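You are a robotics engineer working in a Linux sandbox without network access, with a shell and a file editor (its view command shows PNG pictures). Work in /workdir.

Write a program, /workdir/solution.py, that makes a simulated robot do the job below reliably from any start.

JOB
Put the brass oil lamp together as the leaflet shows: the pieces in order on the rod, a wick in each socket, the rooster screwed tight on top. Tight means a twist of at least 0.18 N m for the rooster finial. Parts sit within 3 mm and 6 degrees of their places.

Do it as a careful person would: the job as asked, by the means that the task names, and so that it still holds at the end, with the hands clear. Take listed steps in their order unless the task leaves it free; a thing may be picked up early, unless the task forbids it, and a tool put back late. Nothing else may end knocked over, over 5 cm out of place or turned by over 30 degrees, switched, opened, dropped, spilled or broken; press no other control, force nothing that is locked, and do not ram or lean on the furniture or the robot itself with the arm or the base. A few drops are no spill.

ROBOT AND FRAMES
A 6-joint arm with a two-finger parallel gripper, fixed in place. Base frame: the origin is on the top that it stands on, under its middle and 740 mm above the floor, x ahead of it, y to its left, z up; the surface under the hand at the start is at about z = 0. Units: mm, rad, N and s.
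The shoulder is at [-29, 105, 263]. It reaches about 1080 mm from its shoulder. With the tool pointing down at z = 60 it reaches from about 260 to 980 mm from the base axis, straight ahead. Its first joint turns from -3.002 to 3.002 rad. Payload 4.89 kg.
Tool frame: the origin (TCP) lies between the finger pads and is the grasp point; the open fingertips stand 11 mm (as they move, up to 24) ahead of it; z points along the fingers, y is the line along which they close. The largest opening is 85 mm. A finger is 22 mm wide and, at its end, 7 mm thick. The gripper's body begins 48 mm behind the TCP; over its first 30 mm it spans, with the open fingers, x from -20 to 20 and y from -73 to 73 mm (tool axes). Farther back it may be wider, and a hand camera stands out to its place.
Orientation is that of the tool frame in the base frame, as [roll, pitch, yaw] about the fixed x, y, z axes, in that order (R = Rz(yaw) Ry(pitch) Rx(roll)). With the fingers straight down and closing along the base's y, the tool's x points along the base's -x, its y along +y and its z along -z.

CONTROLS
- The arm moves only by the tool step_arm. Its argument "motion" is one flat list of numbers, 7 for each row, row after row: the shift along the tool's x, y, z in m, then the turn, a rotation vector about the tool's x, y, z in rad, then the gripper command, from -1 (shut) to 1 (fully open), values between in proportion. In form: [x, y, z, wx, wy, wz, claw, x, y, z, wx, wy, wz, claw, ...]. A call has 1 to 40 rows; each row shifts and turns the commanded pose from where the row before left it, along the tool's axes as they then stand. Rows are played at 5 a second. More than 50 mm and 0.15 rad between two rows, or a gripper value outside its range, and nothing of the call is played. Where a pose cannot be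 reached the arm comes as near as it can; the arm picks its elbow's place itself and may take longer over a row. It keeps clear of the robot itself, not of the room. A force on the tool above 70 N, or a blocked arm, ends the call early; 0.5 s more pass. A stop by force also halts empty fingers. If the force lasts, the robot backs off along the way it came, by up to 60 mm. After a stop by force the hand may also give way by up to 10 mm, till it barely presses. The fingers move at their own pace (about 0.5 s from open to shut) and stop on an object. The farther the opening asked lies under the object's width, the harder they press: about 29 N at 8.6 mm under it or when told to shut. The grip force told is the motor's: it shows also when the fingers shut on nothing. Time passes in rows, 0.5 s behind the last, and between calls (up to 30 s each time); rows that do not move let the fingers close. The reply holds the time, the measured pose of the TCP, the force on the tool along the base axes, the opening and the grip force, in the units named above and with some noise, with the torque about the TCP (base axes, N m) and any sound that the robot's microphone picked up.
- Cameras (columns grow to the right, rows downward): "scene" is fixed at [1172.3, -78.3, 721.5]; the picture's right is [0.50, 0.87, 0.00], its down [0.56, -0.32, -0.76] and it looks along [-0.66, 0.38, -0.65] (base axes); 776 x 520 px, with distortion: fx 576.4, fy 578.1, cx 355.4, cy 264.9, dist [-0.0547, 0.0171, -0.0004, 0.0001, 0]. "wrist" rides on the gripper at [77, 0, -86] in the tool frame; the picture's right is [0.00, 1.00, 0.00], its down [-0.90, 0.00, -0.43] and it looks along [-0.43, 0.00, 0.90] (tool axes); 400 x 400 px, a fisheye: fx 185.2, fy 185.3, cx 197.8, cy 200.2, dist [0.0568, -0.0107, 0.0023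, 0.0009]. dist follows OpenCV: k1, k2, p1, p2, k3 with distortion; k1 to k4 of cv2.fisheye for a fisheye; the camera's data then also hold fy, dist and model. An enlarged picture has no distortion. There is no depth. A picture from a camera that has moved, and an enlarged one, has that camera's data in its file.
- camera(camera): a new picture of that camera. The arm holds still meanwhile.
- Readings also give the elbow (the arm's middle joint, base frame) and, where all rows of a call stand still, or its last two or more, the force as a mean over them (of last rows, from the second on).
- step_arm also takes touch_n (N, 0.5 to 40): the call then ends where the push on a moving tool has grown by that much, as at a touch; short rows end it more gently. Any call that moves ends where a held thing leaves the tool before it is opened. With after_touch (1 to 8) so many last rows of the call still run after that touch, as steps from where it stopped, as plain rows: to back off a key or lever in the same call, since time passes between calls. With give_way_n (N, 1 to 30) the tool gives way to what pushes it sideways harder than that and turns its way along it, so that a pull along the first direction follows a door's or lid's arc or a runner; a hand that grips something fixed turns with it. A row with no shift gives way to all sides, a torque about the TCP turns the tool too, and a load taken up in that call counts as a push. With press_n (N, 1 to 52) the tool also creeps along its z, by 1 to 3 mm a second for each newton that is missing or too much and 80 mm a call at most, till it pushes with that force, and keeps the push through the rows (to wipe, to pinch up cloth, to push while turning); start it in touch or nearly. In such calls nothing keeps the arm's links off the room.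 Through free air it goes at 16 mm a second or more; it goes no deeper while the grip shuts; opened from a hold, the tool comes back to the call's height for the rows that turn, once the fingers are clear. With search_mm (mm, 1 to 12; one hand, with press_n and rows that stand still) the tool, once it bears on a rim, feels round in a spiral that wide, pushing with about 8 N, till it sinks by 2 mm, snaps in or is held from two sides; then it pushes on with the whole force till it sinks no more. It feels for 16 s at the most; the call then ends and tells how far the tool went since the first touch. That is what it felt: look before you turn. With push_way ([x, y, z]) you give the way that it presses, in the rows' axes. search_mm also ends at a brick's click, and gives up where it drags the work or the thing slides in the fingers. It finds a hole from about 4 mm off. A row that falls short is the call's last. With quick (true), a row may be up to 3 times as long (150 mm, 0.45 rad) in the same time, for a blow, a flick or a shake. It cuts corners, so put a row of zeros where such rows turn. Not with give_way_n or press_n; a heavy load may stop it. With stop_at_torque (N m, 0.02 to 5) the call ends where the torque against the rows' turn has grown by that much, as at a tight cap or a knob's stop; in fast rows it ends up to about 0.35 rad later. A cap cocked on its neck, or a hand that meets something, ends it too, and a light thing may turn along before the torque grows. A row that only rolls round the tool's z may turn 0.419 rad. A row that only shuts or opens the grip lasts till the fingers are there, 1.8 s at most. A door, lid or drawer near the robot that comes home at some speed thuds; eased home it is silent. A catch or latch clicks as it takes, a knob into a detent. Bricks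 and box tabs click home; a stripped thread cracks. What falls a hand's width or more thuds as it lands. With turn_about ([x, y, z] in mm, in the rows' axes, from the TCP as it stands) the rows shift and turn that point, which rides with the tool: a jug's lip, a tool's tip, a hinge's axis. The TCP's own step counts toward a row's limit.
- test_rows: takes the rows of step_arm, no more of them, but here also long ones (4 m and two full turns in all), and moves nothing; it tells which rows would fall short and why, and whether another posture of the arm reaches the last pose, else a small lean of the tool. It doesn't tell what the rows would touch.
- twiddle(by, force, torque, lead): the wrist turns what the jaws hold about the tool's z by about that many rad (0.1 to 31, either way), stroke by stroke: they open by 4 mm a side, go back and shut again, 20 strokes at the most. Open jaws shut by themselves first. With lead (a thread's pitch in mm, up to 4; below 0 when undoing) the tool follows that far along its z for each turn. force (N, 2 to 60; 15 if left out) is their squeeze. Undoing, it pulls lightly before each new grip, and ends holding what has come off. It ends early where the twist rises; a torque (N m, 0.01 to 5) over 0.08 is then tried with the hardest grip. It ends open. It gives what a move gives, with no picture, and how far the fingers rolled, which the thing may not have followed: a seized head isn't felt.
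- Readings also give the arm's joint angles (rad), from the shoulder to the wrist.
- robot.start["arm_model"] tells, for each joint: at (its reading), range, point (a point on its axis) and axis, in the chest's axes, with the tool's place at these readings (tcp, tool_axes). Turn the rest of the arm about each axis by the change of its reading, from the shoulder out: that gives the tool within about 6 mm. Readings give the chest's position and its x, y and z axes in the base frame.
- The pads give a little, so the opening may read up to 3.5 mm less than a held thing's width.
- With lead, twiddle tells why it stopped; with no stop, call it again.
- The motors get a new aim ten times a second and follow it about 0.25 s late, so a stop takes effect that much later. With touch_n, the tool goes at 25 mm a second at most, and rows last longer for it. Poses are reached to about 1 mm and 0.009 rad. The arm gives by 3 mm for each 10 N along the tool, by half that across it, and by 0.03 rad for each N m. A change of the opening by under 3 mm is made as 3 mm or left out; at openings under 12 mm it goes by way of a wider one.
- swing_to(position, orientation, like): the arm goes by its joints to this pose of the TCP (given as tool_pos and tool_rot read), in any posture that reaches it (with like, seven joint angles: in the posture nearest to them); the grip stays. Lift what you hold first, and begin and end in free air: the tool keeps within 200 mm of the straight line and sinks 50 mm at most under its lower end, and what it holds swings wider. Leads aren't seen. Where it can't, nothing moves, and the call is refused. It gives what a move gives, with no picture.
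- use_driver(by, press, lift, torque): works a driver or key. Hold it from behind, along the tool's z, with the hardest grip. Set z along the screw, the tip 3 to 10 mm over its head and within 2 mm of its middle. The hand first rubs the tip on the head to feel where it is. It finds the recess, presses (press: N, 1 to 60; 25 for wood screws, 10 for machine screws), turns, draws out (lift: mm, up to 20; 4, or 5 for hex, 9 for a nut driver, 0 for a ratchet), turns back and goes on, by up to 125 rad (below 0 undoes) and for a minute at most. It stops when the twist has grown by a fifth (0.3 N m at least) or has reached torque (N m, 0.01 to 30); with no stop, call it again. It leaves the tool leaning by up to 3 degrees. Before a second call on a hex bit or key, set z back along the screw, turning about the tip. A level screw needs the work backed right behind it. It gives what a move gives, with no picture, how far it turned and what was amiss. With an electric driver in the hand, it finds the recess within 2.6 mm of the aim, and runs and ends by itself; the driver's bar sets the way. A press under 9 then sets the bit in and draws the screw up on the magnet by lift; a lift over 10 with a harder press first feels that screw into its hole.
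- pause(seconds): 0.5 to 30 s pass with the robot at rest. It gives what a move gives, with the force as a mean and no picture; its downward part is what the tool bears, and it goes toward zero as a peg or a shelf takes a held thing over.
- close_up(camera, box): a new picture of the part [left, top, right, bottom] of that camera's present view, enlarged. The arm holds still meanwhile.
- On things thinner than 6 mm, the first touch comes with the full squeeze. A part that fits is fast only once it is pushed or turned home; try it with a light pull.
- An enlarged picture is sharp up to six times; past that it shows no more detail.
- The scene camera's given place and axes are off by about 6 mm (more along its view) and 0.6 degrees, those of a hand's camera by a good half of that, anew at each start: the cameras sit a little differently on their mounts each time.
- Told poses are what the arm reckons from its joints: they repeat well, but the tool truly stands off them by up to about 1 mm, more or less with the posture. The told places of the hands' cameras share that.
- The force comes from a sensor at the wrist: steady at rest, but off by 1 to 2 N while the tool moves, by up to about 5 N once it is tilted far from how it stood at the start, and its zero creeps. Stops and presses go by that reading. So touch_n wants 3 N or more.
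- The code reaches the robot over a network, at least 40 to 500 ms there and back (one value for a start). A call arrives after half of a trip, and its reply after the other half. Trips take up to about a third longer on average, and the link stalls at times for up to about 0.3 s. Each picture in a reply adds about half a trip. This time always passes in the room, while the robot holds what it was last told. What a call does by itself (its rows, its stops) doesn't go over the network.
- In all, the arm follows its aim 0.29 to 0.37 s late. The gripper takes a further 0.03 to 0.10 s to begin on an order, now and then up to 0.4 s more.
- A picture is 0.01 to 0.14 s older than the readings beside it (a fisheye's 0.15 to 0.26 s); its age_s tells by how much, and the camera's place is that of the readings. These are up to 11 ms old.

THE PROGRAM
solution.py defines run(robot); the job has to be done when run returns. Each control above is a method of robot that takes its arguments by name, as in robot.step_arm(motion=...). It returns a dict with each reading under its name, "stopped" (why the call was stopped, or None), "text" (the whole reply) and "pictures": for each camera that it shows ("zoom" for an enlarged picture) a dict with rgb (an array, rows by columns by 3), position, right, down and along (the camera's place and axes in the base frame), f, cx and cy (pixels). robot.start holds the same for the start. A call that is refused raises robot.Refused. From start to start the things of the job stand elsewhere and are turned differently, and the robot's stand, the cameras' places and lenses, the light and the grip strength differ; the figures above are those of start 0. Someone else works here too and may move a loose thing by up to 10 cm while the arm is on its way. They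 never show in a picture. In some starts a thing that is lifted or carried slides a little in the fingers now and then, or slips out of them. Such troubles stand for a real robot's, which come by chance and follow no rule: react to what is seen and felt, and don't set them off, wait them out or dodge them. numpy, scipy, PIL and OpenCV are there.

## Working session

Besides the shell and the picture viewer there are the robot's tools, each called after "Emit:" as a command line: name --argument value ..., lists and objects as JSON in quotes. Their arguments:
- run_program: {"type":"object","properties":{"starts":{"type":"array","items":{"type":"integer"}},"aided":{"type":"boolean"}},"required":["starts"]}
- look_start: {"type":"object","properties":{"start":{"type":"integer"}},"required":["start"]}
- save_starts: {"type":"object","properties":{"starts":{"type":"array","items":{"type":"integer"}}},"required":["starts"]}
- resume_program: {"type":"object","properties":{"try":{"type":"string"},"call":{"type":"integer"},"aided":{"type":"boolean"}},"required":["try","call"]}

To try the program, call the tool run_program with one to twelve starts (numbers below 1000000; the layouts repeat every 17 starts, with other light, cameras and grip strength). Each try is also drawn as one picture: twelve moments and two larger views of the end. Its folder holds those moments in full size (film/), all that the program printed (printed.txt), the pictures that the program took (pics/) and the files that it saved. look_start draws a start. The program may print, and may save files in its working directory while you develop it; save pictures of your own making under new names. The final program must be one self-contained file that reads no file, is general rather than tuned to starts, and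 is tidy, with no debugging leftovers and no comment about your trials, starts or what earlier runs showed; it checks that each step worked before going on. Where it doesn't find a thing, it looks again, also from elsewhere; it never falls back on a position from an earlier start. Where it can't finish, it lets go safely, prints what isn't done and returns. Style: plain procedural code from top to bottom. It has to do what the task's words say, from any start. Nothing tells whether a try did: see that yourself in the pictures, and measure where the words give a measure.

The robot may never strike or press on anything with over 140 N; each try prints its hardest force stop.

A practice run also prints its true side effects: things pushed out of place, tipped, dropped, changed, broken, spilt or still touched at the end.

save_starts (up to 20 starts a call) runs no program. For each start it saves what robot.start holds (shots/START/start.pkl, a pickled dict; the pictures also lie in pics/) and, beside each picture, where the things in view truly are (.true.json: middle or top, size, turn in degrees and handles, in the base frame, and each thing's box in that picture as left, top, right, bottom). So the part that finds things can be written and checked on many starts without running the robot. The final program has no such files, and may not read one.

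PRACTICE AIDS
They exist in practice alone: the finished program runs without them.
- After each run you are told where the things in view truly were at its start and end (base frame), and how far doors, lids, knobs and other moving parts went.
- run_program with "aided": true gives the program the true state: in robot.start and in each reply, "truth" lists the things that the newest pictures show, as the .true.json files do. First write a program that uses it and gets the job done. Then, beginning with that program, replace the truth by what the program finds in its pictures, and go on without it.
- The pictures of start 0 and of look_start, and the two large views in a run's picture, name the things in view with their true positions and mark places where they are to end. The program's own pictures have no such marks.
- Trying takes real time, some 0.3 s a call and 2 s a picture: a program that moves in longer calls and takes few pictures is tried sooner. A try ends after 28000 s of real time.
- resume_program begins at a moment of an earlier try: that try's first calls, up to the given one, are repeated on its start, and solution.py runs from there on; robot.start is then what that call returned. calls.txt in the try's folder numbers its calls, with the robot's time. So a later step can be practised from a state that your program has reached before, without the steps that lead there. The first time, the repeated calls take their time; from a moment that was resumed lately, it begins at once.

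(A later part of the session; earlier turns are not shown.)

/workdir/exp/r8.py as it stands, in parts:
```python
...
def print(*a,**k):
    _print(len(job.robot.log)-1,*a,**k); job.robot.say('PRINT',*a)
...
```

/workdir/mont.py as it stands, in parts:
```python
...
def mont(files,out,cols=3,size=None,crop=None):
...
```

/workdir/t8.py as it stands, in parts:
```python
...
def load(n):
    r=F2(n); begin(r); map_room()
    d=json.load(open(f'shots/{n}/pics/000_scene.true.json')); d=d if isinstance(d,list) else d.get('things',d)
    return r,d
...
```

View /workdir/runs/034_start2012/film.png

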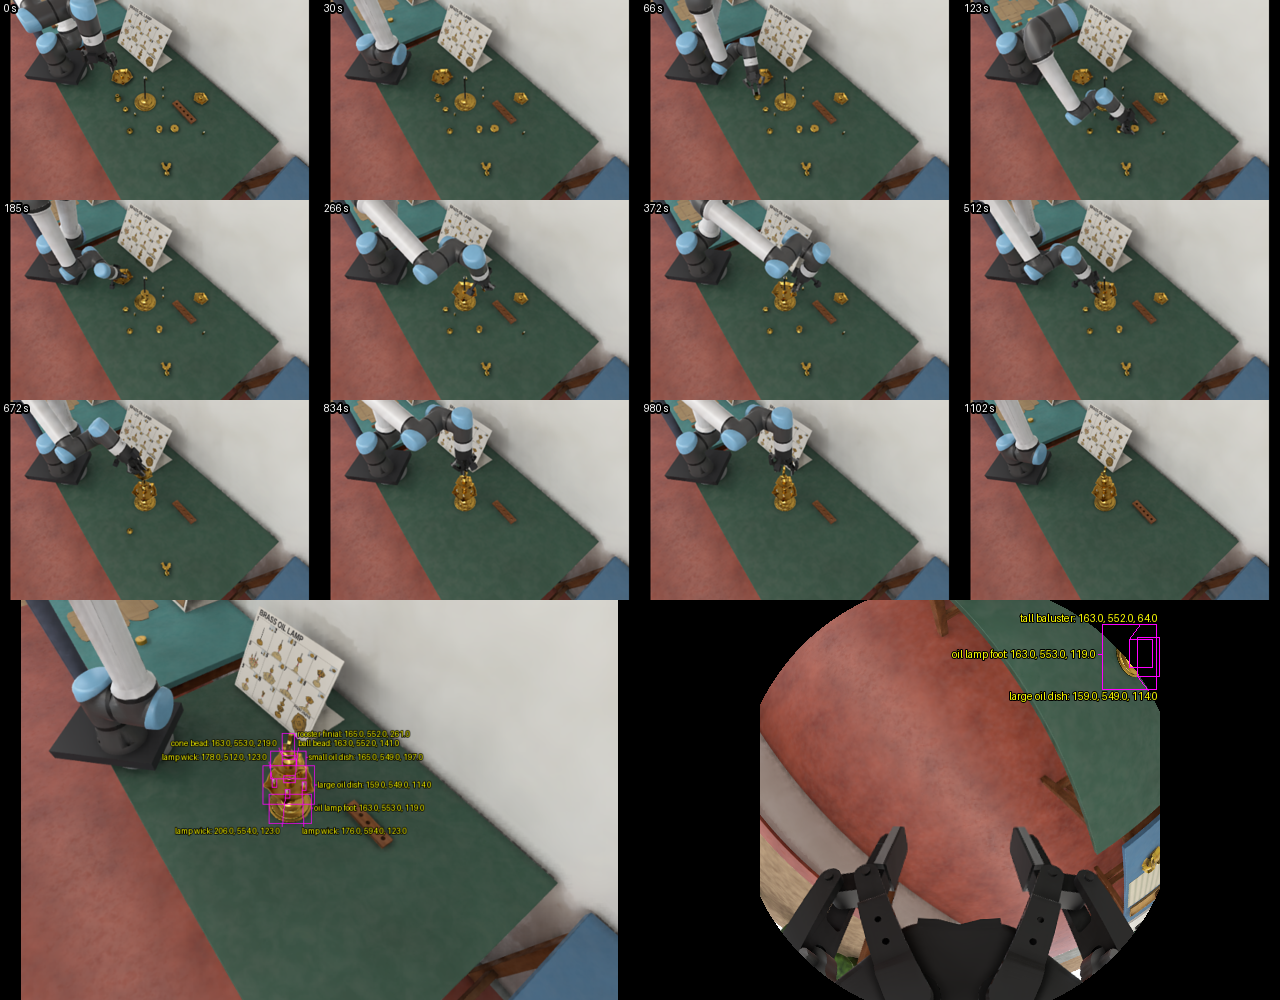

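```bash
cd /workdir && ls -t v | grep -i -E "leaf|lf" | head; ls v | head -30; ls runs/034_start2012/pics | tail -5; ls runs/034_start2012/pics | wc -l; tail -30 runs/034_start2012/calls.txt | cut -c1-200; cat runs/034_start2012/printed.txt; ls runs | head -20
```

```text
a.png
a.txt
b.png
b.txt
m.png
m0.png
m1.png
m2.png
n0.txt
n1.txt
o0.txt
o1.txt
sol_022.py
t7.txt
464_zoom.png
466_zoom.json
466_zoom.png
468_zoom.json
468_zoom.png
250
455 990.3 s step_arm
456 992.0 s step_arm
457 1000.0 s step_arm
458 1002.2 s step_arm
459 1010.8 s step_arm
460 1012.5 s step_arm
461 1020.4 s step_arm
462 1022.6 s step_arm
463 1032.5 s step_arm
464 1034.3 s step_arm
465 1042.1 s step_arm
466 1044.3 s step_arm
467 1053.8 s step_arm
468 1055.6 s step_arm
469 1063.4 s step_arm
470 1065.6 s step_arm
471 1073.7 s step_arm
472 1075.5 s step_arm
473 1077.1 s step_arm
474 1079.3 s step_arm
475 1080.9 s step_arm
476 1082.9 s step_arm
477 1084.7 s step_arm
478 1086.5 s step_arm
479 1088.3 s step_arm
480 1090.2 s step_arm
481 1091.9 s step_arm
482 1094.2 s step_arm
483 1096.0 s step_arm
484 1101.4 s step_arm
The lamp is assembled and the rooster is tight.
002_start4
003_start16
003_start4
004_start16
005_start16
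006_start16
007_start16
008_start16
009_start16
009_start3
010_start16
011_start16
012_start16
013_start16
014_start16
015_start16
016_start16
017_start16
018_start16
019_start16
```

```bash
cd /workdir && ls runs/002_start4 runs/002_start4/pics runs/003_start16/pics runs/003_start4/pics 2>/dev/null | head -80; ls runs/034_start2012/pics | head -30; cat mont.py
```

```text
runs/002_start4:
calls.txt
film
film.png
pics
printed.txt
solution.py

runs/002_start4/pics:
000_scene.json
000_scene.png
000_wrist.json
000_wrist.png
001_zoom.json
001_zoom.png
002_zoom.json
002_zoom.png
003_zoom.json
003_zoom.png
004_zoom.json
004_zoom.png
005_zoom.json
005_zoom.png

runs/003_start16/pics:
000_scene.json
000_scene.png
000_wrist.json
000_wrist.png
001_zoom.json
001_zoom.png
002_zoom.json
002_zoom.png
003_zoom.json
003_zoom.png
004_zoom.json
004_zoom.png
005_zoom.json
005_zoom.png
006_zoom.json
006_zoom.png
007_zoom.json
007_zoom.png
008_zoom.json
008_zoom.png
009_zoom.json
009_zoom.png
010_zoom.json
010_zoom.png
012_zoom.json
012_zoom.png
013_zoom.json
013_zoom.png

runs/003_start4/pics:
000_scene.json
000_scene.png
000_wrist.json
000_wrist.png
001_zoom.json
001_zoom.png
002_zoom.json
002_zoom.png
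003_zoom.json
003_zoom.png
004_zoom.json
004_zoom.png
005_zoom.json
005_zoom.png
006_zoom.json
006_zoom.png
007_zoom.json
007_zoom.png
008_zoom.json
008_zoom.png
009_zoom.json
009_zoom.png
010_zoom.json
010_zoom.png
011_zoom.json
000_scene.json
000_scene.png
000_wrist.json
000_wrist.png
002_scene.json
002_scene.png
004_scene.json
004_scene.png
005_zoom.json
005_zoom.png
006_zoom.json
006_zoom.png
007_zoom.json
007_zoom.png
008_zoom.json
008_zoom.png
009_zoom.json
009_zoom.png
011_zoom.json
011_zoom.png
012_zoom.json
012_zoom.png
013_zoom.json
013_zoom.png
014_zoom.json
014_zoom.png
015_zoom.json
015_zoom.png
018_zoom.json
018_zoom.png
import cv2,numpy as np,sys,glob
def mont(files,out,cols=3,size=None,crop=None):
    ims=[cv2.imread(x) if isinstance(x,str) else x for x in files]
    if crop: ims=[i[crop[1]:crop[3],crop[0]:crop[2]] for i in ims]
    if size is None: size=(ims[0].shape[1],ims[0].shape[0])
    res=[]
    for i in ims:
        s=min(size[0]/i.shape[1],size[1]/i.shape[0])
        j=cv2.resize(i,(int(i.shape[1]*s),int(i.shape[0]*s)),interpolation=cv2.INTER_AREA if s<1 else cv2.INTER_CUBIC)
        c=np.zeros((size[1],size[0],3),np.uint8); c[:j.shape[0],:j.shape[1]]=j; res.append(c)
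    while len(res)%cols: res.append(np.zeros_like(res[0]))
    cv2.imwrite(out,np.vstack([np.hstack(res[i:i+cols]) for i in range(0,len(res),cols)]))
```

```bash
cd /workdir && python3 - <<'E'
from mont import *
mont(sorted(glob.glob('runs/002_start4/pics/00[1-5]_zoom.png'))+sorted(glob.glob('runs/003_start4/pics/00[1-4]_zoom.png')),'v/a.png',3,(520,348))
E
```

```text
(no output)
```

View /workdir/v/a.png

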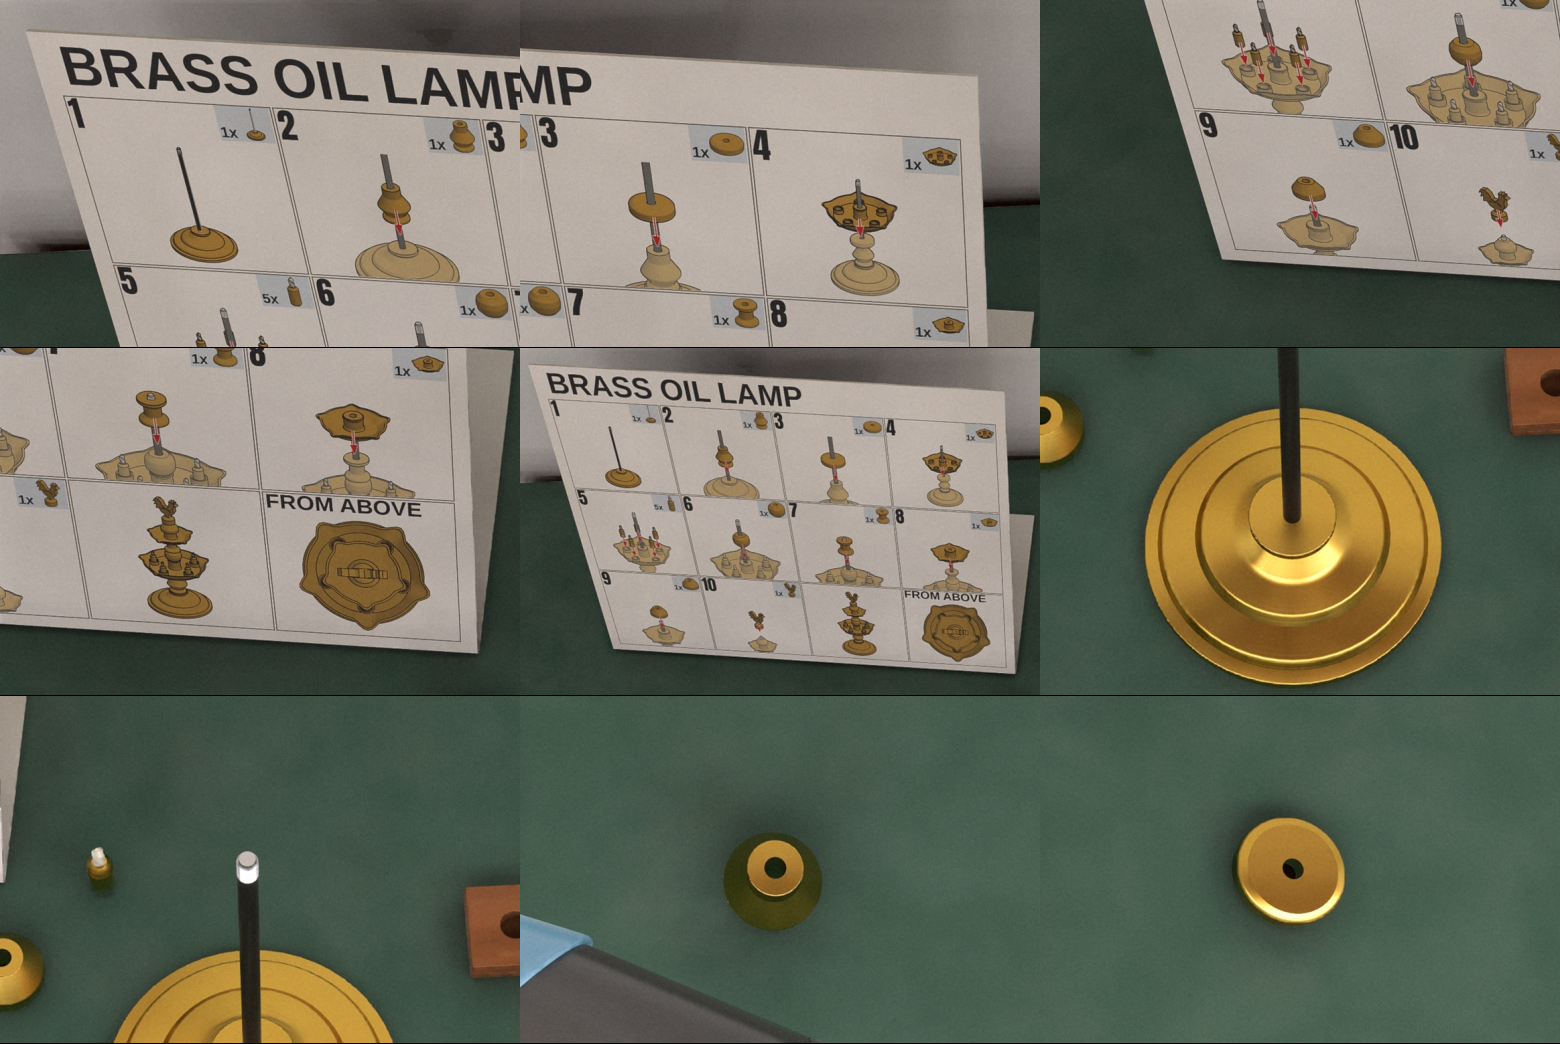

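```bash
cd /workdir && cat > lastdish.py <<'E'
import sys,json,glob,re,numpy as np,cv2
from mont import mont
out=[]
for r in sys.argv[1:]:
    fs=sorted(glob.glob(f'runs/{r}/pics/*_zoom.json'))
    c=[]
    for f in fs:
        j=json.load(open(f)); 
        fl=j.get('f') or j.get('fx'); p=j['position']
        c.append((int(re.findall(r'(\d+)_zoom',f)[0]),fl,p))
    # wide wrist views from lamp height, late in the run
    late=[x for x in c if 255<x[2][2]<330 and x[1]<520]
    print(r,[(a,round(b),round(p[2])) for a,b,p in late[-6:]])
    out.append([f'runs/{r}/pics/{a:03d}_zoom.png' for a,_,_ in late[-4:]])
ims=[cv2.imread(f)[::-1,::-1].copy() for o in out for f in o]
mont(ims,'v/a.png',4,(360,360))
E
python3 lastdish.py 034_start2009 034_start2012 034_start2017
```

```text
034_start2009 [(197, 443, 267), (225, 470, 267), (251, 448, 268), (277, 444, 266), (368, 468, 302), (380, 444, 271)]
034_start2012 [(183, 425, 268), (212, 427, 265), (265, 419, 267), (293, 420, 266), (386, 409, 303), (398, 397, 273)]
034_start2017 [(215, 440, 265), (242, 474, 266), (269, 488, 268), (295, 436, 266), (390, 440, 306), (401, 398, 278)]
```

View /workdir/v/a.png

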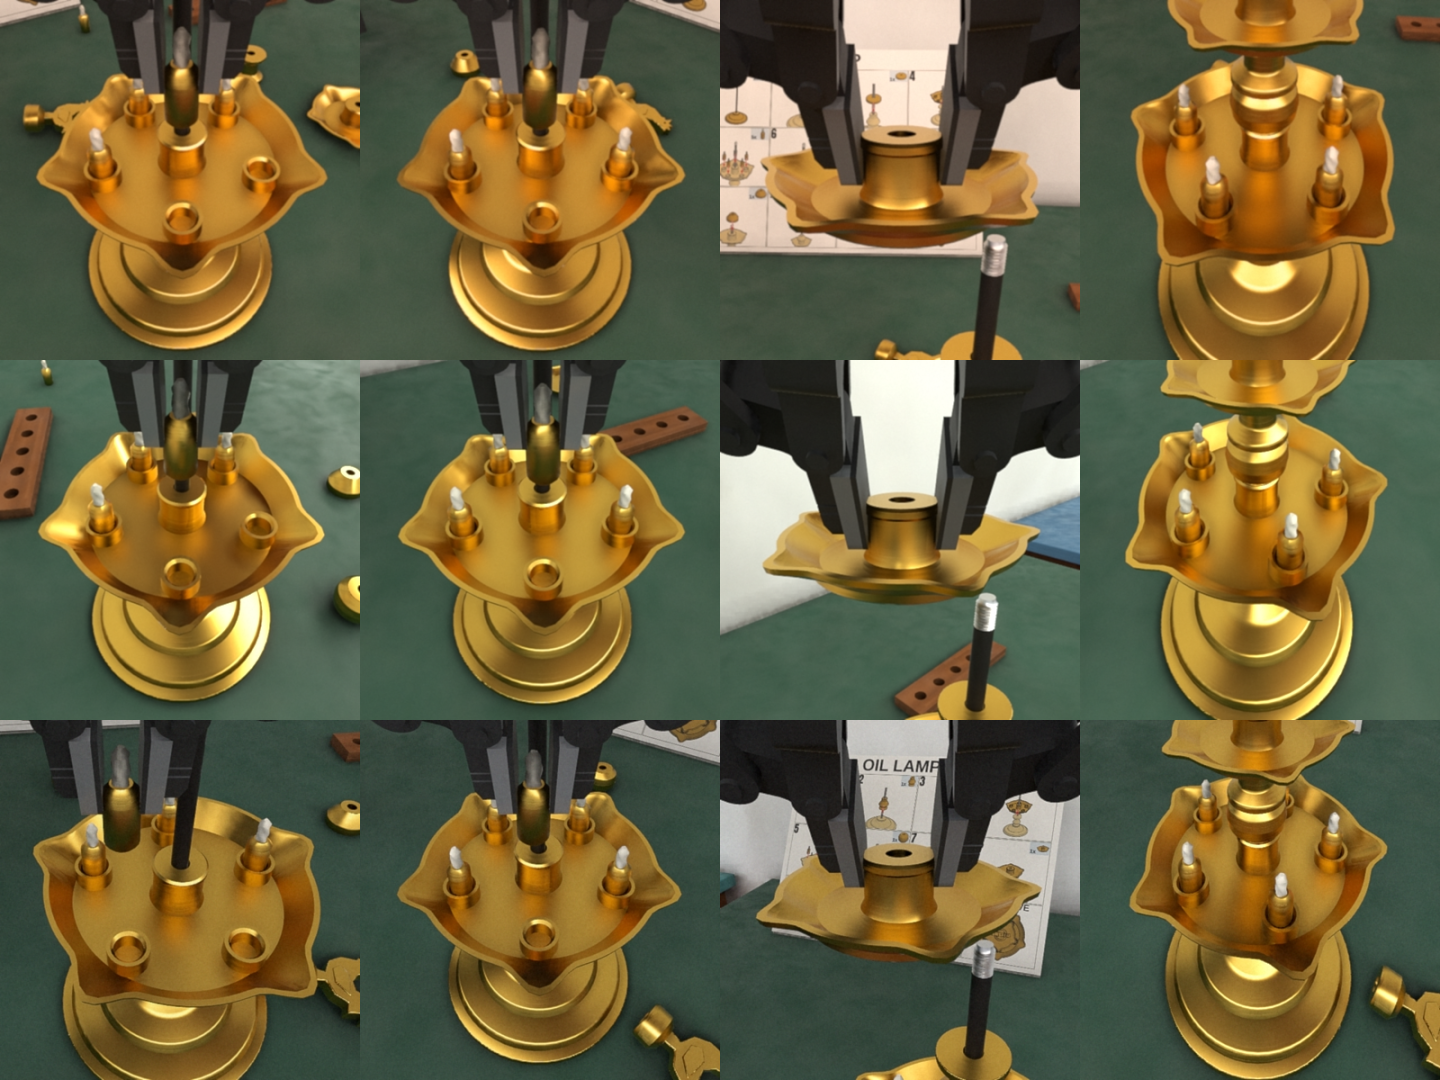

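Emit:
run_program --starts '[2018,2019,2020,2021,2022,30005,30006,30007,30008,30009,30010,30011]' --aided false

```text
start 2018: the program ran to its end; ended at 976 s after 472 calls; force stops 0; side effects: none; picture: runs/035_start2018/film.png
truly, at the start (base frame, mm): oil lamp foot middle [584.0, -196.0, 119.0], turned -43.0 degrees; tall baluster middle [381.0, -274.0, 24.0], turned 108.0 degrees; flat lamp collar middle [868.0, -233.0, 7.0], turned -168.0 degrees; large oil dish middle [430.0, -54.0, 14.0], turned 86.0 degrees; ball bead middle [560.0, -322.0, 13.0], turned -127.0 degrees; waisted baluster middle [688.0, -394.0, 16.0], turned 28.0 degrees; small oil dish middle [752.0, -564.0, 12.0], turned -49.0 degrees; cone bead middle [428.0, -413.0, 10.0], turned 17.0 degrees; lamp wick middle [912.0, -423.0, 18.0], turned 15.0 degrees; lamp wick middle [913.0, -291.0, 18.0], turned 55.0 degrees; lamp wick middle [658.0, -317.0, 18.0], turned 174.0 degrees; lamp wick middle [639.0, -379.0, 18.0], turned -5.0 degrees; lamp wick middle [681.0, -279.0, 18.0], turned 7.0 degrees; rooster finial middle [680.0, -485.0, 10.0], turned 121.0 degrees; lamp leaflet middle [537.0, 203.0, 133.0], turned -53.0 degrees
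truly, at the end (base frame, mm): oil lamp foot middle [584.0, -197.0, 119.0], turned -43.0 degrees; large oil dish middle [588.0, -194.0, 114.0], turned 138.0 degrees; ball bead middle [584.0, -198.0, 141.0], turned 152.0 degrees; waisted baluster middle [584.0, -198.0, 170.0], turned 129.0 degrees; small oil dish middle [583.0, -201.0, 197.0], turned -6.0 degrees; cone bead middle [583.0, -198.0, 219.0], turned 46.0 degrees; lamp wick middle [612.0, -166.0, 123.0], turned -85.0 degrees; lamp wick middle [562.0, -161.0, 123.0], turned -25.0 degrees; lamp wick middle [623.0, -215.0, 123.0], turned -80.0 degrees; lamp wick middle [580.0, -241.0, 123.0], turned 98.0 degrees; lamp wick middle [542.0, -207.0, 123.0], turned -83.0 degrees; rooster finial middle [585.0, -199.0, 261.0], turned 124.0 degrees; lamp leaflet middle [537.0, 203.0, 133.0], turned -53.0 degrees
The lamp is assembled and the rooster is tight.

start 2019: the program ran to its end; ended at 941 s after 493 calls; force stops 0; side effects: none; picture: runs/035_start2019/film.png
truly, at the start (base frame, mm): oil lamp foot middle [219.0, 493.0, 119.0], turned 112.0 degrees; tall baluster middle [128.0, 243.0, 24.0], turned -159.0 degrees; flat lamp collar middle [333.0, 388.0, 7.0], turned 73.0 degrees; large oil dish middle [-13.0, 420.0, 14.0], turned -129.0 degrees; ball bead middle [309.0, 267.0, 13.0], turned 83.0 degrees; waisted baluster middle [438.0, 485.0, 16.0], turned -135.0 degrees; small oil dish middle [603.0, 670.0, 12.0], turned 96.0 degrees; cone bead middle [-98.0, 310.0, 10.0], turned 79.0 degrees; lamp wick middle [240.0, 798.0, 18.0], turned 161.0 degrees; lamp wick middle [414.0, 714.0, 18.0], turned -24.0 degrees; lamp wick middle [455.0, 430.0, 18.0], turned 142.0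 degrees; lamp wick middle [477.0, 790.0, 18.0], turned -179.0 degrees; lamp wick middle [498.0, 498.0, 18.0], turned 80.0 degrees; rooster finial middle [398.0, 601.0, 10.0], turned 172.0 degrees; wick rack middle [304.0, 757.0, 7.0], turned 45.0 degrees; lamp leaflet middle [-158.0, 554.0, 133.0], turned 45.0 degrees
truly, at the end (base frame, mm): oil lamp foot middle [219.0, 493.0, 119.0], turned 112.0 degrees; tall baluster middle [219.0, 493.0, 64.0], turned -50.0 degrees; large oil dish middle [223.0, 496.0, 114.0], turned 126.0 degrees; ball bead middle [219.0, 492.0, 141.0], turned 87.0 degrees; waisted baluster middle [218.0, 493.0, 170.0], turned -117.0 degrees; small oil dish middle [222.0, 491.0, 197.0], turned 55.0 degrees; cone bead middle [218.0, 493.0, 219.0], turned -101.0 degrees; lamp wick middle [254.0, 467.0, 123.0], turned 175.0 degrees; lamp wick middle [206.0, 534.0, 123.0], turned -156.0 degrees; lamp wick middle [253.0, 518.0, 123.0], turned -102.0 degrees; lamp wick middle [175.0, 493.0, 123.0], turned 122.0 degrees; lamp wick middle [205.0, 452.0, 123.0], turned 144.0 degrees; rooster finial middle [217.0, 494.0, 261.0], turned -32.0 degrees
The lamp is assembled and the rooster is tight.

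start 2020: the program ran to its end; ended at 1160 s after 568 calls; force stops 0; side effects: none; picture: runs/035_start2020/film.png
truly, at the start (base frame, mm): oil lamp foot middle [298.0, -536.0, 119.0], turned 178.0 degrees; tall baluster middle [226.0, -372.0, 24.0], turned 161.0 degrees; flat lamp collar middle [28.0, -625.0, 7.0], turned -127.0 degrees; large oil dish middle [401.0, -272.0, 14.0], turned 90.0 degrees; ball bead middle [244.0, -309.0, 13.0], turned 85.0 degrees; waisted baluster middle [399.0, -404.0, 16.0], turned 113.0 degrees; small oil dish middle [599.0, -700.0, 12.0], turned 164.0 degrees; cone bead middle [228.0, -101.0, 10.0], turned -107.0 degrees; lamp wick middle [345.0, -423.0, 18.0], turned 121.0 degrees; lamp wick middle [321.0, -686.0, 18.0], turned -145.0 degrees; lamp wick middle [544.0, -609.0, 18.0], turned -40.0 degrees; lamp wick middle [481.0, -616.0, 18.0], turned 142.0 degrees; lamp wick middle [181.0, -625.0, 18.0], turned -88.0 degrees; rooster finial middle [432.0, -544.0, 10.0], turned -126.0 degrees; lamp leaflet middle [603.0, -217.0, 133.0], turned -88.0 degrees
truly, at the end (base frame, mm): oil lamp foot middle [297.0, -534.0, 119.0], turned 178.0 degrees; tall baluster middle [297.0, -534.0, 64.0], turned -139.0 degrees; large oil dish middle [302.0, -533.0, 114.0], turned 99.0 degrees; ball bead middle [297.0, -534.0, 141.0], turned 165.0 degrees; waisted baluster middle [297.0, -534.0, 170.0], turned 132.0 degrees; small oil dish middle [299.0, -537.0, 197.0], turned 28.0 degrees; cone bead middle [297.0, -534.0, 219.0], turned -94.0 degrees; lamp wick middle [258.0, -514.0, 123.0], turned -116.0 degrees; lamp wick middle [339.0, -527.0, 123.0], turned 6.0 degrees; lamp wick middle [267.0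, -564.0, 123.0], turned 105.0 degrees; lamp wick middle [316.0, -572.0, 123.0], turned 70.0 degrees; lamp wick middle [303.0, -491.0, 123.0], turned 115.0 degrees; rooster finial middle [296.0, -534.0, 261.0], turned -3.0 degrees
Trouble: the tall baluster is not between the open fingers.
Trouble: the rooster has shifted between the fingers.
The lamp is assembled and the rooster is tight.

start 2021: the program ran to its end; ended at 396 s after 218 calls; force stops 0; side effects: none; picture: runs/035_start2021/film.png
truly, at the start (base frame, mm): oil lamp foot middle [311.0, -459.0, 119.0], turned 91.0 degrees; tall baluster middle [97.0, -395.0, 24.0], turned -8.0 degrees; flat lamp collar middle [246.0, -609.0, 7.0], turned -168.0 degrees; large oil dish middle [337.0, -179.0, 14.0], turned 109.0 degrees; ball bead middle [178.0, -412.0, 13.0], turned -52.0 degrees; waisted baluster middle [443.0, -476.0, 16.0], turned -101.0 degrees; small oil dish middle [279.0, -800.0, 12.0], turned -136.0 degrees; cone bead middle [149.0, -630.0, 10.0], turned -19.0 degrees; lamp wick middle [477.0, -416.0, 18.0], turned 149.0 degrees; lamp wick middle [105.0, -694.0, 18.0], turned 92.0 degrees; lamp wick middle [363.0, -361.0, 18.0], turned 135.0 degrees; lamp wick middle [595.0, -581.0, 18.0], turned 74.0 degrees; lamp wick middle [366.0, -709.0, 18.0], turned -149.0 degrees; rooster finial middle [41.0, -673.0, 10.0], turned -81.0 degrees; lamp leaflet middle [542.0, -174.0, 133.0], turned -89.0 degrees
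truly, at the end (base frame, mm): oil lamp foot middle [311.0, -457.0, 119.0], turned 91.0 degrees; tall baluster middle [311.0, -457.0, 64.0], turned 88.0 degrees; flat lamp collar middle [311.0, -457.0, 95.0], turned -168.0 degrees; large oil dish middle [164.0, -378.0, 31.0], turned -94.0 degrees; ball bead middle [178.0, -412.0, 13.0], turned -52.0 degrees; waisted baluster middle [443.0, -476.0, 16.0], turned -101.0 degrees; small oil dish middle [279.0, -800.0, 12.0], turned -136.0 degrees; cone bead middle [149.0, -630.0, 10.0], turned -19.0 degrees; lamp wick middle [477.0, -416.0, 18.0], turned 149.0 degrees; lamp wick middle [105.0, -694.0, 18.0], turned 92.0 degrees; lamp wick middle [363.0, -361.0, 18.0], turned 135.0 degrees; lamp wick middle [595.0, -581.0, 18.0], turned 74.0 degrees; lamp wick middle [366.0, -709.0, 18.0], turned -149.0 degrees; rooster finial middle [41.0, -673.0, 10.0], turned -81.0 degrees; lamp leaflet middle [542.0, -174.0, 133.0], turned -89.0 degrees
Trouble: the large dish does not sit in the fingers as it should.
Trouble: the large dish has slipped out of the fingers.
Trouble: the hand met something on its way down to the large dish.
Trouble: the hand has no room to take the large dish.
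Trouble: the hand has no room to take the large dish.
Trouble: the hand has no room to take the large dish.
Trouble: the hand has no room to take the large dish.
Trouble: the hand has no room to take the large dish.
Not done: put the large dish on the rod; stand a wick in socket 1; stand a wick in socket 2; stand a wick in socket 3; stand a wick in socket 4; stand a wick in socket 5; put the ball bead on the rod; put the waisted baluster on the rod; see to the wick in socket 1; see to the wick in socket 2; see to the wick in socket 3; see to the wick in socket 4; see to the wick in socket 5; put the small dish on the rod; put the cone bead on the rod; start the rooster on the thread; screw the rooster down; turn the rooster tight; see to the wick in socket 1; see to the wick in socket 2; see to the wick in socket 3; see to the wick in socket 4; see to the wick in socket 5; take the hand away.

start 2022: the program ran to its end; ended at 958 s after 483 calls; force stops 0; side effects: none; picture: runs/035_start2022/film.png
truly, at the start (base frame, mm): oil lamp foot middle [230.0, 580.0, 119.0], turned 46.0 degrees; tall baluster middle [367.0, 461.0, 24.0], turned -143.0 degrees; flat lamp collar middle [467.0, 452.0, 7.0], turned -169.0 degrees; large oil dish middle [16.0, 379.0, 14.0], turned 25.0 degrees; ball bead middle [301.0, 342.0, 13.0], turned -28.0 degrees; waisted baluster middle [112.0, 527.0, 16.0], turned -75.0 degrees; small oil dish middle [255.0, 922.0, 12.0], turned 140.0 degrees; cone bead middle [178.0, 301.0, 10.0], turned 31.0 degrees; lamp wick middle [60.0, 599.0, 18.0], turned 139.0 degrees; lamp wick middle [42.0, 660.0, 18.0], turned 46.0 degrees; lamp wick middle [212.0, 463.0, 18.0], turned 33.0 degrees; lamp wick middle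 [329.0, 618.0, 18.0], turned -159.0 degrees; lamp wick middle [541.0, 739.0, 18.0], turned -142.0 degrees; rooster finial middle [363.0, 766.0, 10.0], turned 176.0 degrees
truly, at the end (base frame, mm): oil lamp foot middle [230.0, 580.0, 119.0], turned 45.0 degrees; tall baluster middle [231.0, 581.0, 64.0], turned -103.0 degrees; large oil dish middle [236.0, 578.0, 114.0], turned 65.0 degrees; ball bead middle [231.0, 580.0, 141.0], turned -8.0 degrees; waisted baluster middle [230.0, 580.0, 170.0], turned -65.0 degrees; small oil dish middle [234.0, 579.0, 197.0], turned 64.0 degrees; cone bead middle [231.0, 580.0, 219.0], turned 30.0 degrees; lamp wick middle [188.0, 572.0, 123.0], turned 71.0 degrees; lamp wick middle [260.0, 612.0, 123.0], turned 172.0 degrees; lamp wick middle [210.0, 618.0, 123.0], turned -108.0 degrees; lamp wick middle [270.0, 562.0, 123.0], turned 165.0 degrees; lamp wick middle [226.0, 538.0, 123.0], turned -120.0 degrees; rooster finial middle [229.0, 581.0, 261.0], turned -27.0 degrees
The lamp is assembled and the rooster is tight.

start 30005: the program ran to its end; ended at 1009 s after 464 calls; force stops 0; side effects: none; picture: runs/035_start30005/film.png
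truly, at the start (base frame, mm): oil lamp foot middle [500.0, 315.0, 119.0], turned 0.0 degrees; tall baluster middle [328.0, 290.0, 24.0], turned -16.0 degrees; flat lamp collar middle [457.0, 438.0, 7.0], turned 156.0 degrees; large oil dish middle [244.0, 412.0, 14.0], turned 85.0 degrees; ball bead middle [330.0, 58.0, 13.0], turned -45.0 degrees; waisted baluster middle [319.0, 147.0, 16.0], turned 93.0 degrees; small oil dish middle [856.0, 320.0, 12.0], turned -18.0 degrees; cone bead middle [215.0, 234.0, 10.0], turned 146.0 degrees; lamp wick middle [618.0, 201.0, 18.0], turned 31.0 degrees; lamp wick middle [721.0, 227.0, 18.0], turned 145.0 degrees; lamp wick middle [520.0, 166.0, 18.0], turned -19.0 degrees; lamp wick middle [547.0, 200.0, 18.0], turned 159.0 degrees; lamp wick middle [654.0, 311.0, 18.0], turned -144.0 degrees; rooster finial middle [562.0, 569.0, 10.0], turned 91.0 degrees; wick rack middle [700.0, 420.0, 7.0], turned 0.0 degrees
truly, at the end (base frame, mm): oil lamp foot middle [498.0, 313.0, 119.0], turned 0.0 degrees; tall baluster middle [498.0, 312.0, 64.0], turned -107.0 degrees; large oil dish middle [499.0, 308.0, 114.0], turned 16.0 degrees; ball bead middle [498.0, 312.0, 141.0], turned -76.0 degrees; waisted baluster middle [498.0, 313.0, 170.0], turned 22.0 degrees; small oil dish middle [499.0, 309.0, 197.0], turned 16.0 degrees; cone bead middle [498.0, 313.0, 219.0], turned -24.0 degrees; lamp wick middle [540.0, 312.0, 123.0], turned -172.0 degrees; lamp wick middle [512.0, 353.0, 123.0], turned 7.0 degrees; lamp wick middle [509.0, 272.0, 123.0], turned 145.0 degrees; lamp wick middle [463.0, 289.0, 123.0], turned 100.0 degrees; rooster finial middle [497.0, 314.0, 261.0], turned -63.0 degrees
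The lamp is assembled and the rooster is tight.

start 30006: the program ran to its end; ended at 1024 s after 472 calls; force stops 0; side effects: none; picture: runs/035_start30006/film.png
truly, at the start (base frame, mm): oil lamp foot middle [572.0, -284.0, 119.0], turned -47.0 degrees; tall baluster middle [406.0, -141.0, 24.0], turned 37.0 degrees; flat lamp collar middle [609.0, -532.0, 7.0], turned -107.0 degrees; large oil dish middle [427.0, 67.0, 14.0], turned -51.0 degrees; ball bead middle [476.0, -98.0, 13.0], turned -119.0 degrees; waisted baluster middle [760.0, -501.0, 16.0], turned 15.0 degrees; small oil dish middle [838.0, -434.0, 12.0], turned -51.0 degrees; cone bead middle [339.0, -56.0, 10.0], turned 103.0 degrees; lamp wick middle [730.0, -437.0, 18.0], turned 126.0 degrees; lamp wick middle [644.0, -166.0, 18.0], turned 22.0 degrees; lamp wick middle [772.0, -320.0, 18.0], turned 160.0 degrees; lamp wick middle [652.0, -340.0, 18.0], turned 55.0 degrees; lamp wick middle [506.0, -443.0, 18.0], turned -73.0 degrees; rooster finial middle [388.0, -359.0, 10.0], turned -62.0 degrees; lamp leaflet middle [635.0, 149.0, 133.0], turned -43.0 degrees; wick rack middle [792.0, -269.0, 7.0], turned -45.0 degrees
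truly, at the end (base frame, mm): oil lamp foot middle [572.0, -283.0, 119.0], turned -48.0 degrees; tall baluster middle [572.0, -284.0, 64.0], turned -52.0 degrees; large oil dish middle [570.0, -288.0, 114.0], turned -29.0 degrees; ball bead middle [572.0, -283.0, 141.0], turned 159.0 degrees; waisted baluster middle [572.0, -283.0, 170.0], turned -36.0 degrees; small oil dish middle [569.0, -283.0, 197.0], turned -102.0 degrees; cone bead middle [572.0, -283.0, 219.0], turned -89.0 degrees; lamp wick middle [551.0, -322.0, 123.0], turned -74.0 degrees; lamp wick middle [567.0, -241.0, 123.0], turned 19.0 degrees; lamp wick middle [602.0, -315.0, 123.0], turned 63.0 degrees; lamp wick middle [530.0, -275.0, 123.0], turned -116.0 degrees; lamp wick middle [611.0, -265.0, 123.0], turned 131.0 degrees; rooster finial middle [573.0, -282.0, 261.0], turned -130.0 degrees; lamp leaflet middle [635.0, 149.0, 133.0], turned -43.0 degrees
The lamp is assembled and the rooster is tight.

start 30007: the program ran to its end; ended at 986 s after 491 calls; force stops 0; side effects: none; picture: runs/035_start30007/film.png
truly, at the start (base frame, mm): oil lamp foot middle [460.0, 349.0, 119.0], turned -17.0 degrees; tall baluster middle [563.0, 102.0, 24.0], turned 107.0 degrees; flat lamp collar middle [615.0, 553.0, 7.0], turned 21.0 degrees; large oil dish middle [247.0, 332.0, 14.0], turned 6.0 degrees; ball bead middle [363.0, 79.0, 13.0], turned -50.0 degrees; waisted baluster middle [686.0, 538.0, 16.0], turned 175.0 degrees; small oil dish middle [921.0, 457.0, 12.0], turned 152.0 degrees; cone bead middle [375.0, 150.0, 10.0], turned -72.0 degrees; lamp wick middle [532.0, 514.0, 18.0], turned 144.0 degrees; lamp wick middle [510.0, 156.0, 18.0], turned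 -160.0 degrees; lamp wick middle [748.0, 317.0, 18.0], turned 165.0 degrees; lamp wick middle [655.0, 482.0, 18.0], turned 31.0 degrees; lamp wick middle [613.0, 107.0, 18.0], turned -63.0 degrees; rooster finial middle [498.0, 215.0, 10.0], turned 74.0 degrees; lamp leaflet middle [255.0, 598.0, 133.0], turned 2.0 degrees
truly, at the end (base frame, mm): oil lamp foot middle [460.0, 350.0, 119.0], turned -17.0 degrees; tall baluster middle [460.0, 350.0, 64.0], turned 129.0 degrees; large oil dish middle [455.0, 349.0, 114.0], turned -75.0 degrees; ball bead middle [460.0, 350.0, 141.0], turned -91.0 degrees; waisted baluster middle [460.0, 350.0, 170.0], turned 64.0 degrees; small oil dish middle [462.0, 353.0, 197.0], turned 141.0 degrees; cone bead middle [460.0, 350.0, 219.0], turned -64.0 degrees; lamp wick middle [458.0, 308.0, 123.0], turned 26.0 degrees; lamp wick middle [500.0, 335.0, 123.0], turned -58.0 degrees; lamp wick middle [419.0, 339.0, 123.0], turned -34.0 degrees; lamp wick middle [487.0, 384.0, 123.0], turned 156.0 degrees; rooster finial middle [459.0, 349.0, 261.0], turned 27.0 degrees
Trouble: the tall baluster is not between the open fingers.
The lamp is assembled and the rooster is tight.

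start 30008: the program ran to its end; ended at 1188 s after 559 calls; force stops 0; side effects: none; picture: runs/035_start30008/film.png
truly, at the start (base frame, mm): oil lamp foot middle [420.0, 108.0, 119.0], turned 176.0 degrees; tall baluster middle [353.0, 425.0, 24.0], turned 13.0 degrees; flat lamp collar middle [461.0, 266.0, 7.0], turned 23.0 degrees; large oil dish middle [218.0, 385.0, 14.0], turned 5.0 degrees; ball bead middle [260.0, 199.0, 13.0], turned 67.0 degrees; waisted baluster middle [584.0, 271.0, 16.0], turned -149.0 degrees; small oil dish middle [638.0, 167.0, 12.0], turned 175.0 degrees; cone bead middle [187.0, 215.0, 10.0], turned 4.0 degrees; lamp wick middle [673.0, 346.0, 18.0], turned 22.0 degrees; lamp wick middle [451.0, 445.0, 18.0], turned 0.0 degrees; lamp wick middle [838.0, 259.0, 18.0], turned -2.0 degrees; lamp wick middle [613.0, 366.0, 18.0], turned -176.0 degrees; lamp wick middle [761.0, 600.0, 18.0], turned 160.0 degrees; rooster finial middle [378.0, 281.0, 10.0], turned 71.0 degrees; lamp leaflet middle [247.0, 592.0, 133.0], turned 5.0 degrees; wick rack middle [650.0, 420.0, 7.0], turned 0.0 degrees
truly, at the end (base frame, mm): oil lamp foot middle [421.0, 108.0, 119.0], turned 176.0 degrees; tall baluster middle [421.0, 109.0, 64.0], turned 23.0 degrees; large oil dish middle [418.0, 104.0, 114.0], turned -23.0 degrees; ball bead middle [420.0, 109.0, 141.0], turned 73.0 degrees; waisted baluster middle [421.0, 108.0, 170.0], turned -31.0 degrees; small oil dish middle [421.0, 112.0, 197.0], turned -169.0 degrees; cone bead middle [421.0, 108.0, 219.0], turned -27.0 degrees; lamp wick middle [457.0, 131.0, 123.0], turned -160.0 degrees; lamp wick middle [410.0, 151.0, 123.0], turned -130.0 degrees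; lamp wick middle [403.0, 69.0, 123.0], turned 44.0 degrees; lamp wick middle [452.0, 81.0, 123.0], turned 51.0 degrees; lamp wick middle [378.0, 113.0, 123.0], turned 87.0 degrees; rooster finial middle [421.0, 110.0, 261.0], turned -91.0 degrees
Trouble: the rooster has slipped out of the fingers.
The lamp is assembled and the rooster is tight.

start 30009: the program ran to its end; ended at 1117 s after 575 calls; force stops 0; side effects: none; picture: runs/035_start30009/film.png
truly, at the start (base frame, mm): oil lamp foot middle [612.0, -185.0, 119.0], turned -41.0 degrees; tall baluster middle [500.0, -359.0, 24.0], turned 35.0 degrees; flat lamp collar middle [708.0, -588.0, 7.0], turned 106.0 degrees; large oil dish middle [359.0, 39.0, 14.0], turned 82.0 degrees; ball bead middle [428.0, -161.0, 13.0], turned -89.0 degrees; waisted baluster middle [875.0, -226.0, 16.0], turned 50.0 degrees; small oil dish middle [868.0, -518.0, 12.0], turned 59.0 degrees; cone bead middle [578.0, -65.0, 10.0], turned 39.0 degrees; lamp wick middle [769.0, -488.0, 18.0], turned 79.0 degrees; lamp wick middle [873.0, -408.0, 18.0], turned 175.0 degrees; lamp wick middle [641.0, -66.0, 18.0], turned -43.0 degrees; lamp wick middle [731.0, -476.0, 18.0], turned 41.0 degrees; lamp wick middle [685.0, -298.0, 18.0], turned 155.0 degrees; rooster finial middle [896.0, -128.0, 10.0], turned -41.0 degrees; lamp leaflet middle [557.0, 191.0, 133.0], turned -52.0 degrees
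truly, at the end (base frame, mm): oil lamp foot middle [613.0, -185.0, 119.0], turned -42.0 degrees; tall baluster middle [613.0, -185.0, 64.0], turned 65.0 degrees; large oil dish middle [610.0, -189.0, 114.0], turned -34.0 degrees; ball bead middle [613.0, -186.0, 141.0], turned -134.0 degrees; waisted baluster middle [613.0, -186.0, 170.0], turned -9.0 degrees; small oil dish middle [615.0, -188.0, 197.0], turned 36.0 degrees; cone bead middle [613.0, -185.0, 219.0], turned 18.0 degrees; lamp wick middle [589.0, -220.0, 123.0], turned 154.0 degrees; lamp wick middle [612.0, -142.0, 123.0], turned 106.0 degrees; lamp wick middle [654.0, -170.0, 123.0], turned -144.0 degrees; lamp wick middle [639.0, -218.0, 123.0], turned -153.0 degrees; lamp wick middle [572.0, -173.0, 123.0], turned 18.0 degrees; rooster finial middle [613.0, -184.0, 261.0], turned -120.0 degrees; lamp leaflet middle [557.0, 191.0, 133.0], turned -52.0 degrees
Trouble: the rooster has slipped out of the fingers.
The lamp is assembled and the rooster is tight.

start 30010: the program ran to its end; ended at 1036 s after 492 calls; force stops 0; side effects: none; picture: runs/035_start30010/film.png
truly, at the start (base frame, mm): oil lamp foot middle [258.0, -525.0, 119.0], turned -74.0 degrees; tall baluster middle [231.0, -394.0, 24.0], turned -108.0 degrees; flat lamp collar middle [108.0, -677.0, 7.0], turned -4.0 degrees; large oil dish middle [368.0, -166.0, 14.0], turned 116.0 degrees; ball bead middle [143.0, -299.0, 13.0], turned 17.0 degrees; waisted baluster middle [496.0, -536.0, 16.0], turned -57.0 degrees; small oil dish middle [195.0, -797.0, 12.0], turned 158.0 degrees; cone bead middle [133.0, -361.0, 10.0], turned 154.0 degrees; lamp wick middle [594.0, -708.0, 18.0],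 turned -71.0 degrees; lamp wick middle [484.0, -700.0, 18.0], turned -23.0 degrees; lamp wick middle [292.0, -691.0, 18.0], turned -166.0 degrees; lamp wick middle [493.0, -818.0, 18.0], turned 10.0 degrees; lamp wick middle [389.0, -899.0, 18.0], turned 164.0 degrees; rooster finial middle [45.0, -577.0, 10.0], turned 2.0 degrees; lamp leaflet middle [588.0, -190.0, 133.0], turned -90.0 degrees
truly, at the end (base frame, mm): oil lamp foot middle [259.0, -524.0, 119.0], turned -75.0 degrees; tall baluster middle [258.0, -524.0, 64.0], turned -68.0 degrees; large oil dish middle [258.0, -529.0, 114.0], turned -8.0 degrees; ball bead middle [259.0, -524.0, 141.0], turned 177.0 degrees; waisted baluster middle [259.0, -524.0, 170.0], turned 141.0 degrees; small oil dish middle [262.0, -525.0, 197.0], turned 62.0 degrees; cone bead middle [259.0, -524.0, 219.0], turned -129.0 degrees; lamp wick middle [217.0, -532.0, 123.0], turned 25.0 degrees; lamp wick middle [253.0, -567.0, 123.0], turned 47.0 degrees; lamp wick middle [298.0, -543.0, 123.0], turned -55.0 degrees; lamp wick middle [238.0, -486.0, 123.0], turned 160.0 degrees; rooster finial middle [257.0, -525.0, 261.0], turned 16.0 degrees
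Trouble: there is no free spot for the rooster.
Trouble: there is no free spot for the rooster.
The lamp is assembled and the rooster is tight.

start 30011: the program ran to its end; ended at 1251 s after 638 calls; force stops 0; side effects: none; picture: runs/035_start30011/film.png
truly, at the start (base frame, mm): oil lamp foot middle [163.0, 554.0, 119.0], turned -33.0 degrees; tall baluster middle [172.0, 385.0, 24.0], turned -82.0 degrees; flat lamp collar middle [314.0, 746.0, 7.0], turned -117.0 degrees; large oil dish middle [-1.0, 363.0, 14.0], turned 39.0 degrees; ball bead middle [241.0, 449.0, 13.0], turned -151.0 degrees; waisted baluster middle [336.0, 662.0, 16.0], turned 35.0 degrees; small oil dish middle [85.0, 887.0, 12.0], turned -44.0 degrees; cone bead middle [368.0, 501.0, 10.0], turned -130.0 degrees; lamp wick middle [266.0, 511.0, 18.0], turned 160.0 degrees; lamp wick middle [118.0, 658.0, 18.0], turned 61.0 degrees; lamp wick middle [-11.0, 532.0, 18.0], turned -79.0 degrees; lamp wick middle [53.0, 650.0, 18.0], turned 156.0 degrees; lamp wick middle [320.0, 905.0, 18.0], turned -165.0 degrees; rooster finial middle [538.0, 724.0, 10.0], turned -79.0 degrees
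truly, at the end (base frame, mm): oil lamp foot middle [163.0, 554.0, 119.0], turned -33.0 degrees; tall baluster middle [162.0, 554.0, 64.0], turned -33.0 degrees; large oil dish middle [167.0, 551.0, 114.0], turned 53.0 degrees; ball bead middle [163.0, 554.0, 141.0], turned -135.0 degrees; waisted baluster middle [163.0, 553.0, 170.0], turned 52.0 degrees; small oil dish middle [161.0, 550.0, 197.0], turned -19.0 degrees; cone bead middle [163.0, 553.0, 219.0], turned -124.0 degrees; lamp wick middle [150.0, 595.0, 123.0], turned -82.0 degrees; lamp wick middle [198.0, 578.0, 123.0], turned -15.0 degrees; lamp wick middle [120.0, 554.0, 123.0], turned 171.0 degrees; lamp wick middle [149.0, 513.0, 123.0], turned -94.0 degrees; lamp wick middle [198.0, 528.0, 123.0], turned -93.0 degrees; rooster finial middle [164.0, 553.0, 261.0], turned 162.0 degrees
Trouble: the hand met something on its way down to the large dish.
Trouble: the large dish does not go over the rod.
Trouble: the waisted baluster has slipped out of the fingers.
The lamp is assembled and the rooster is tight.
```

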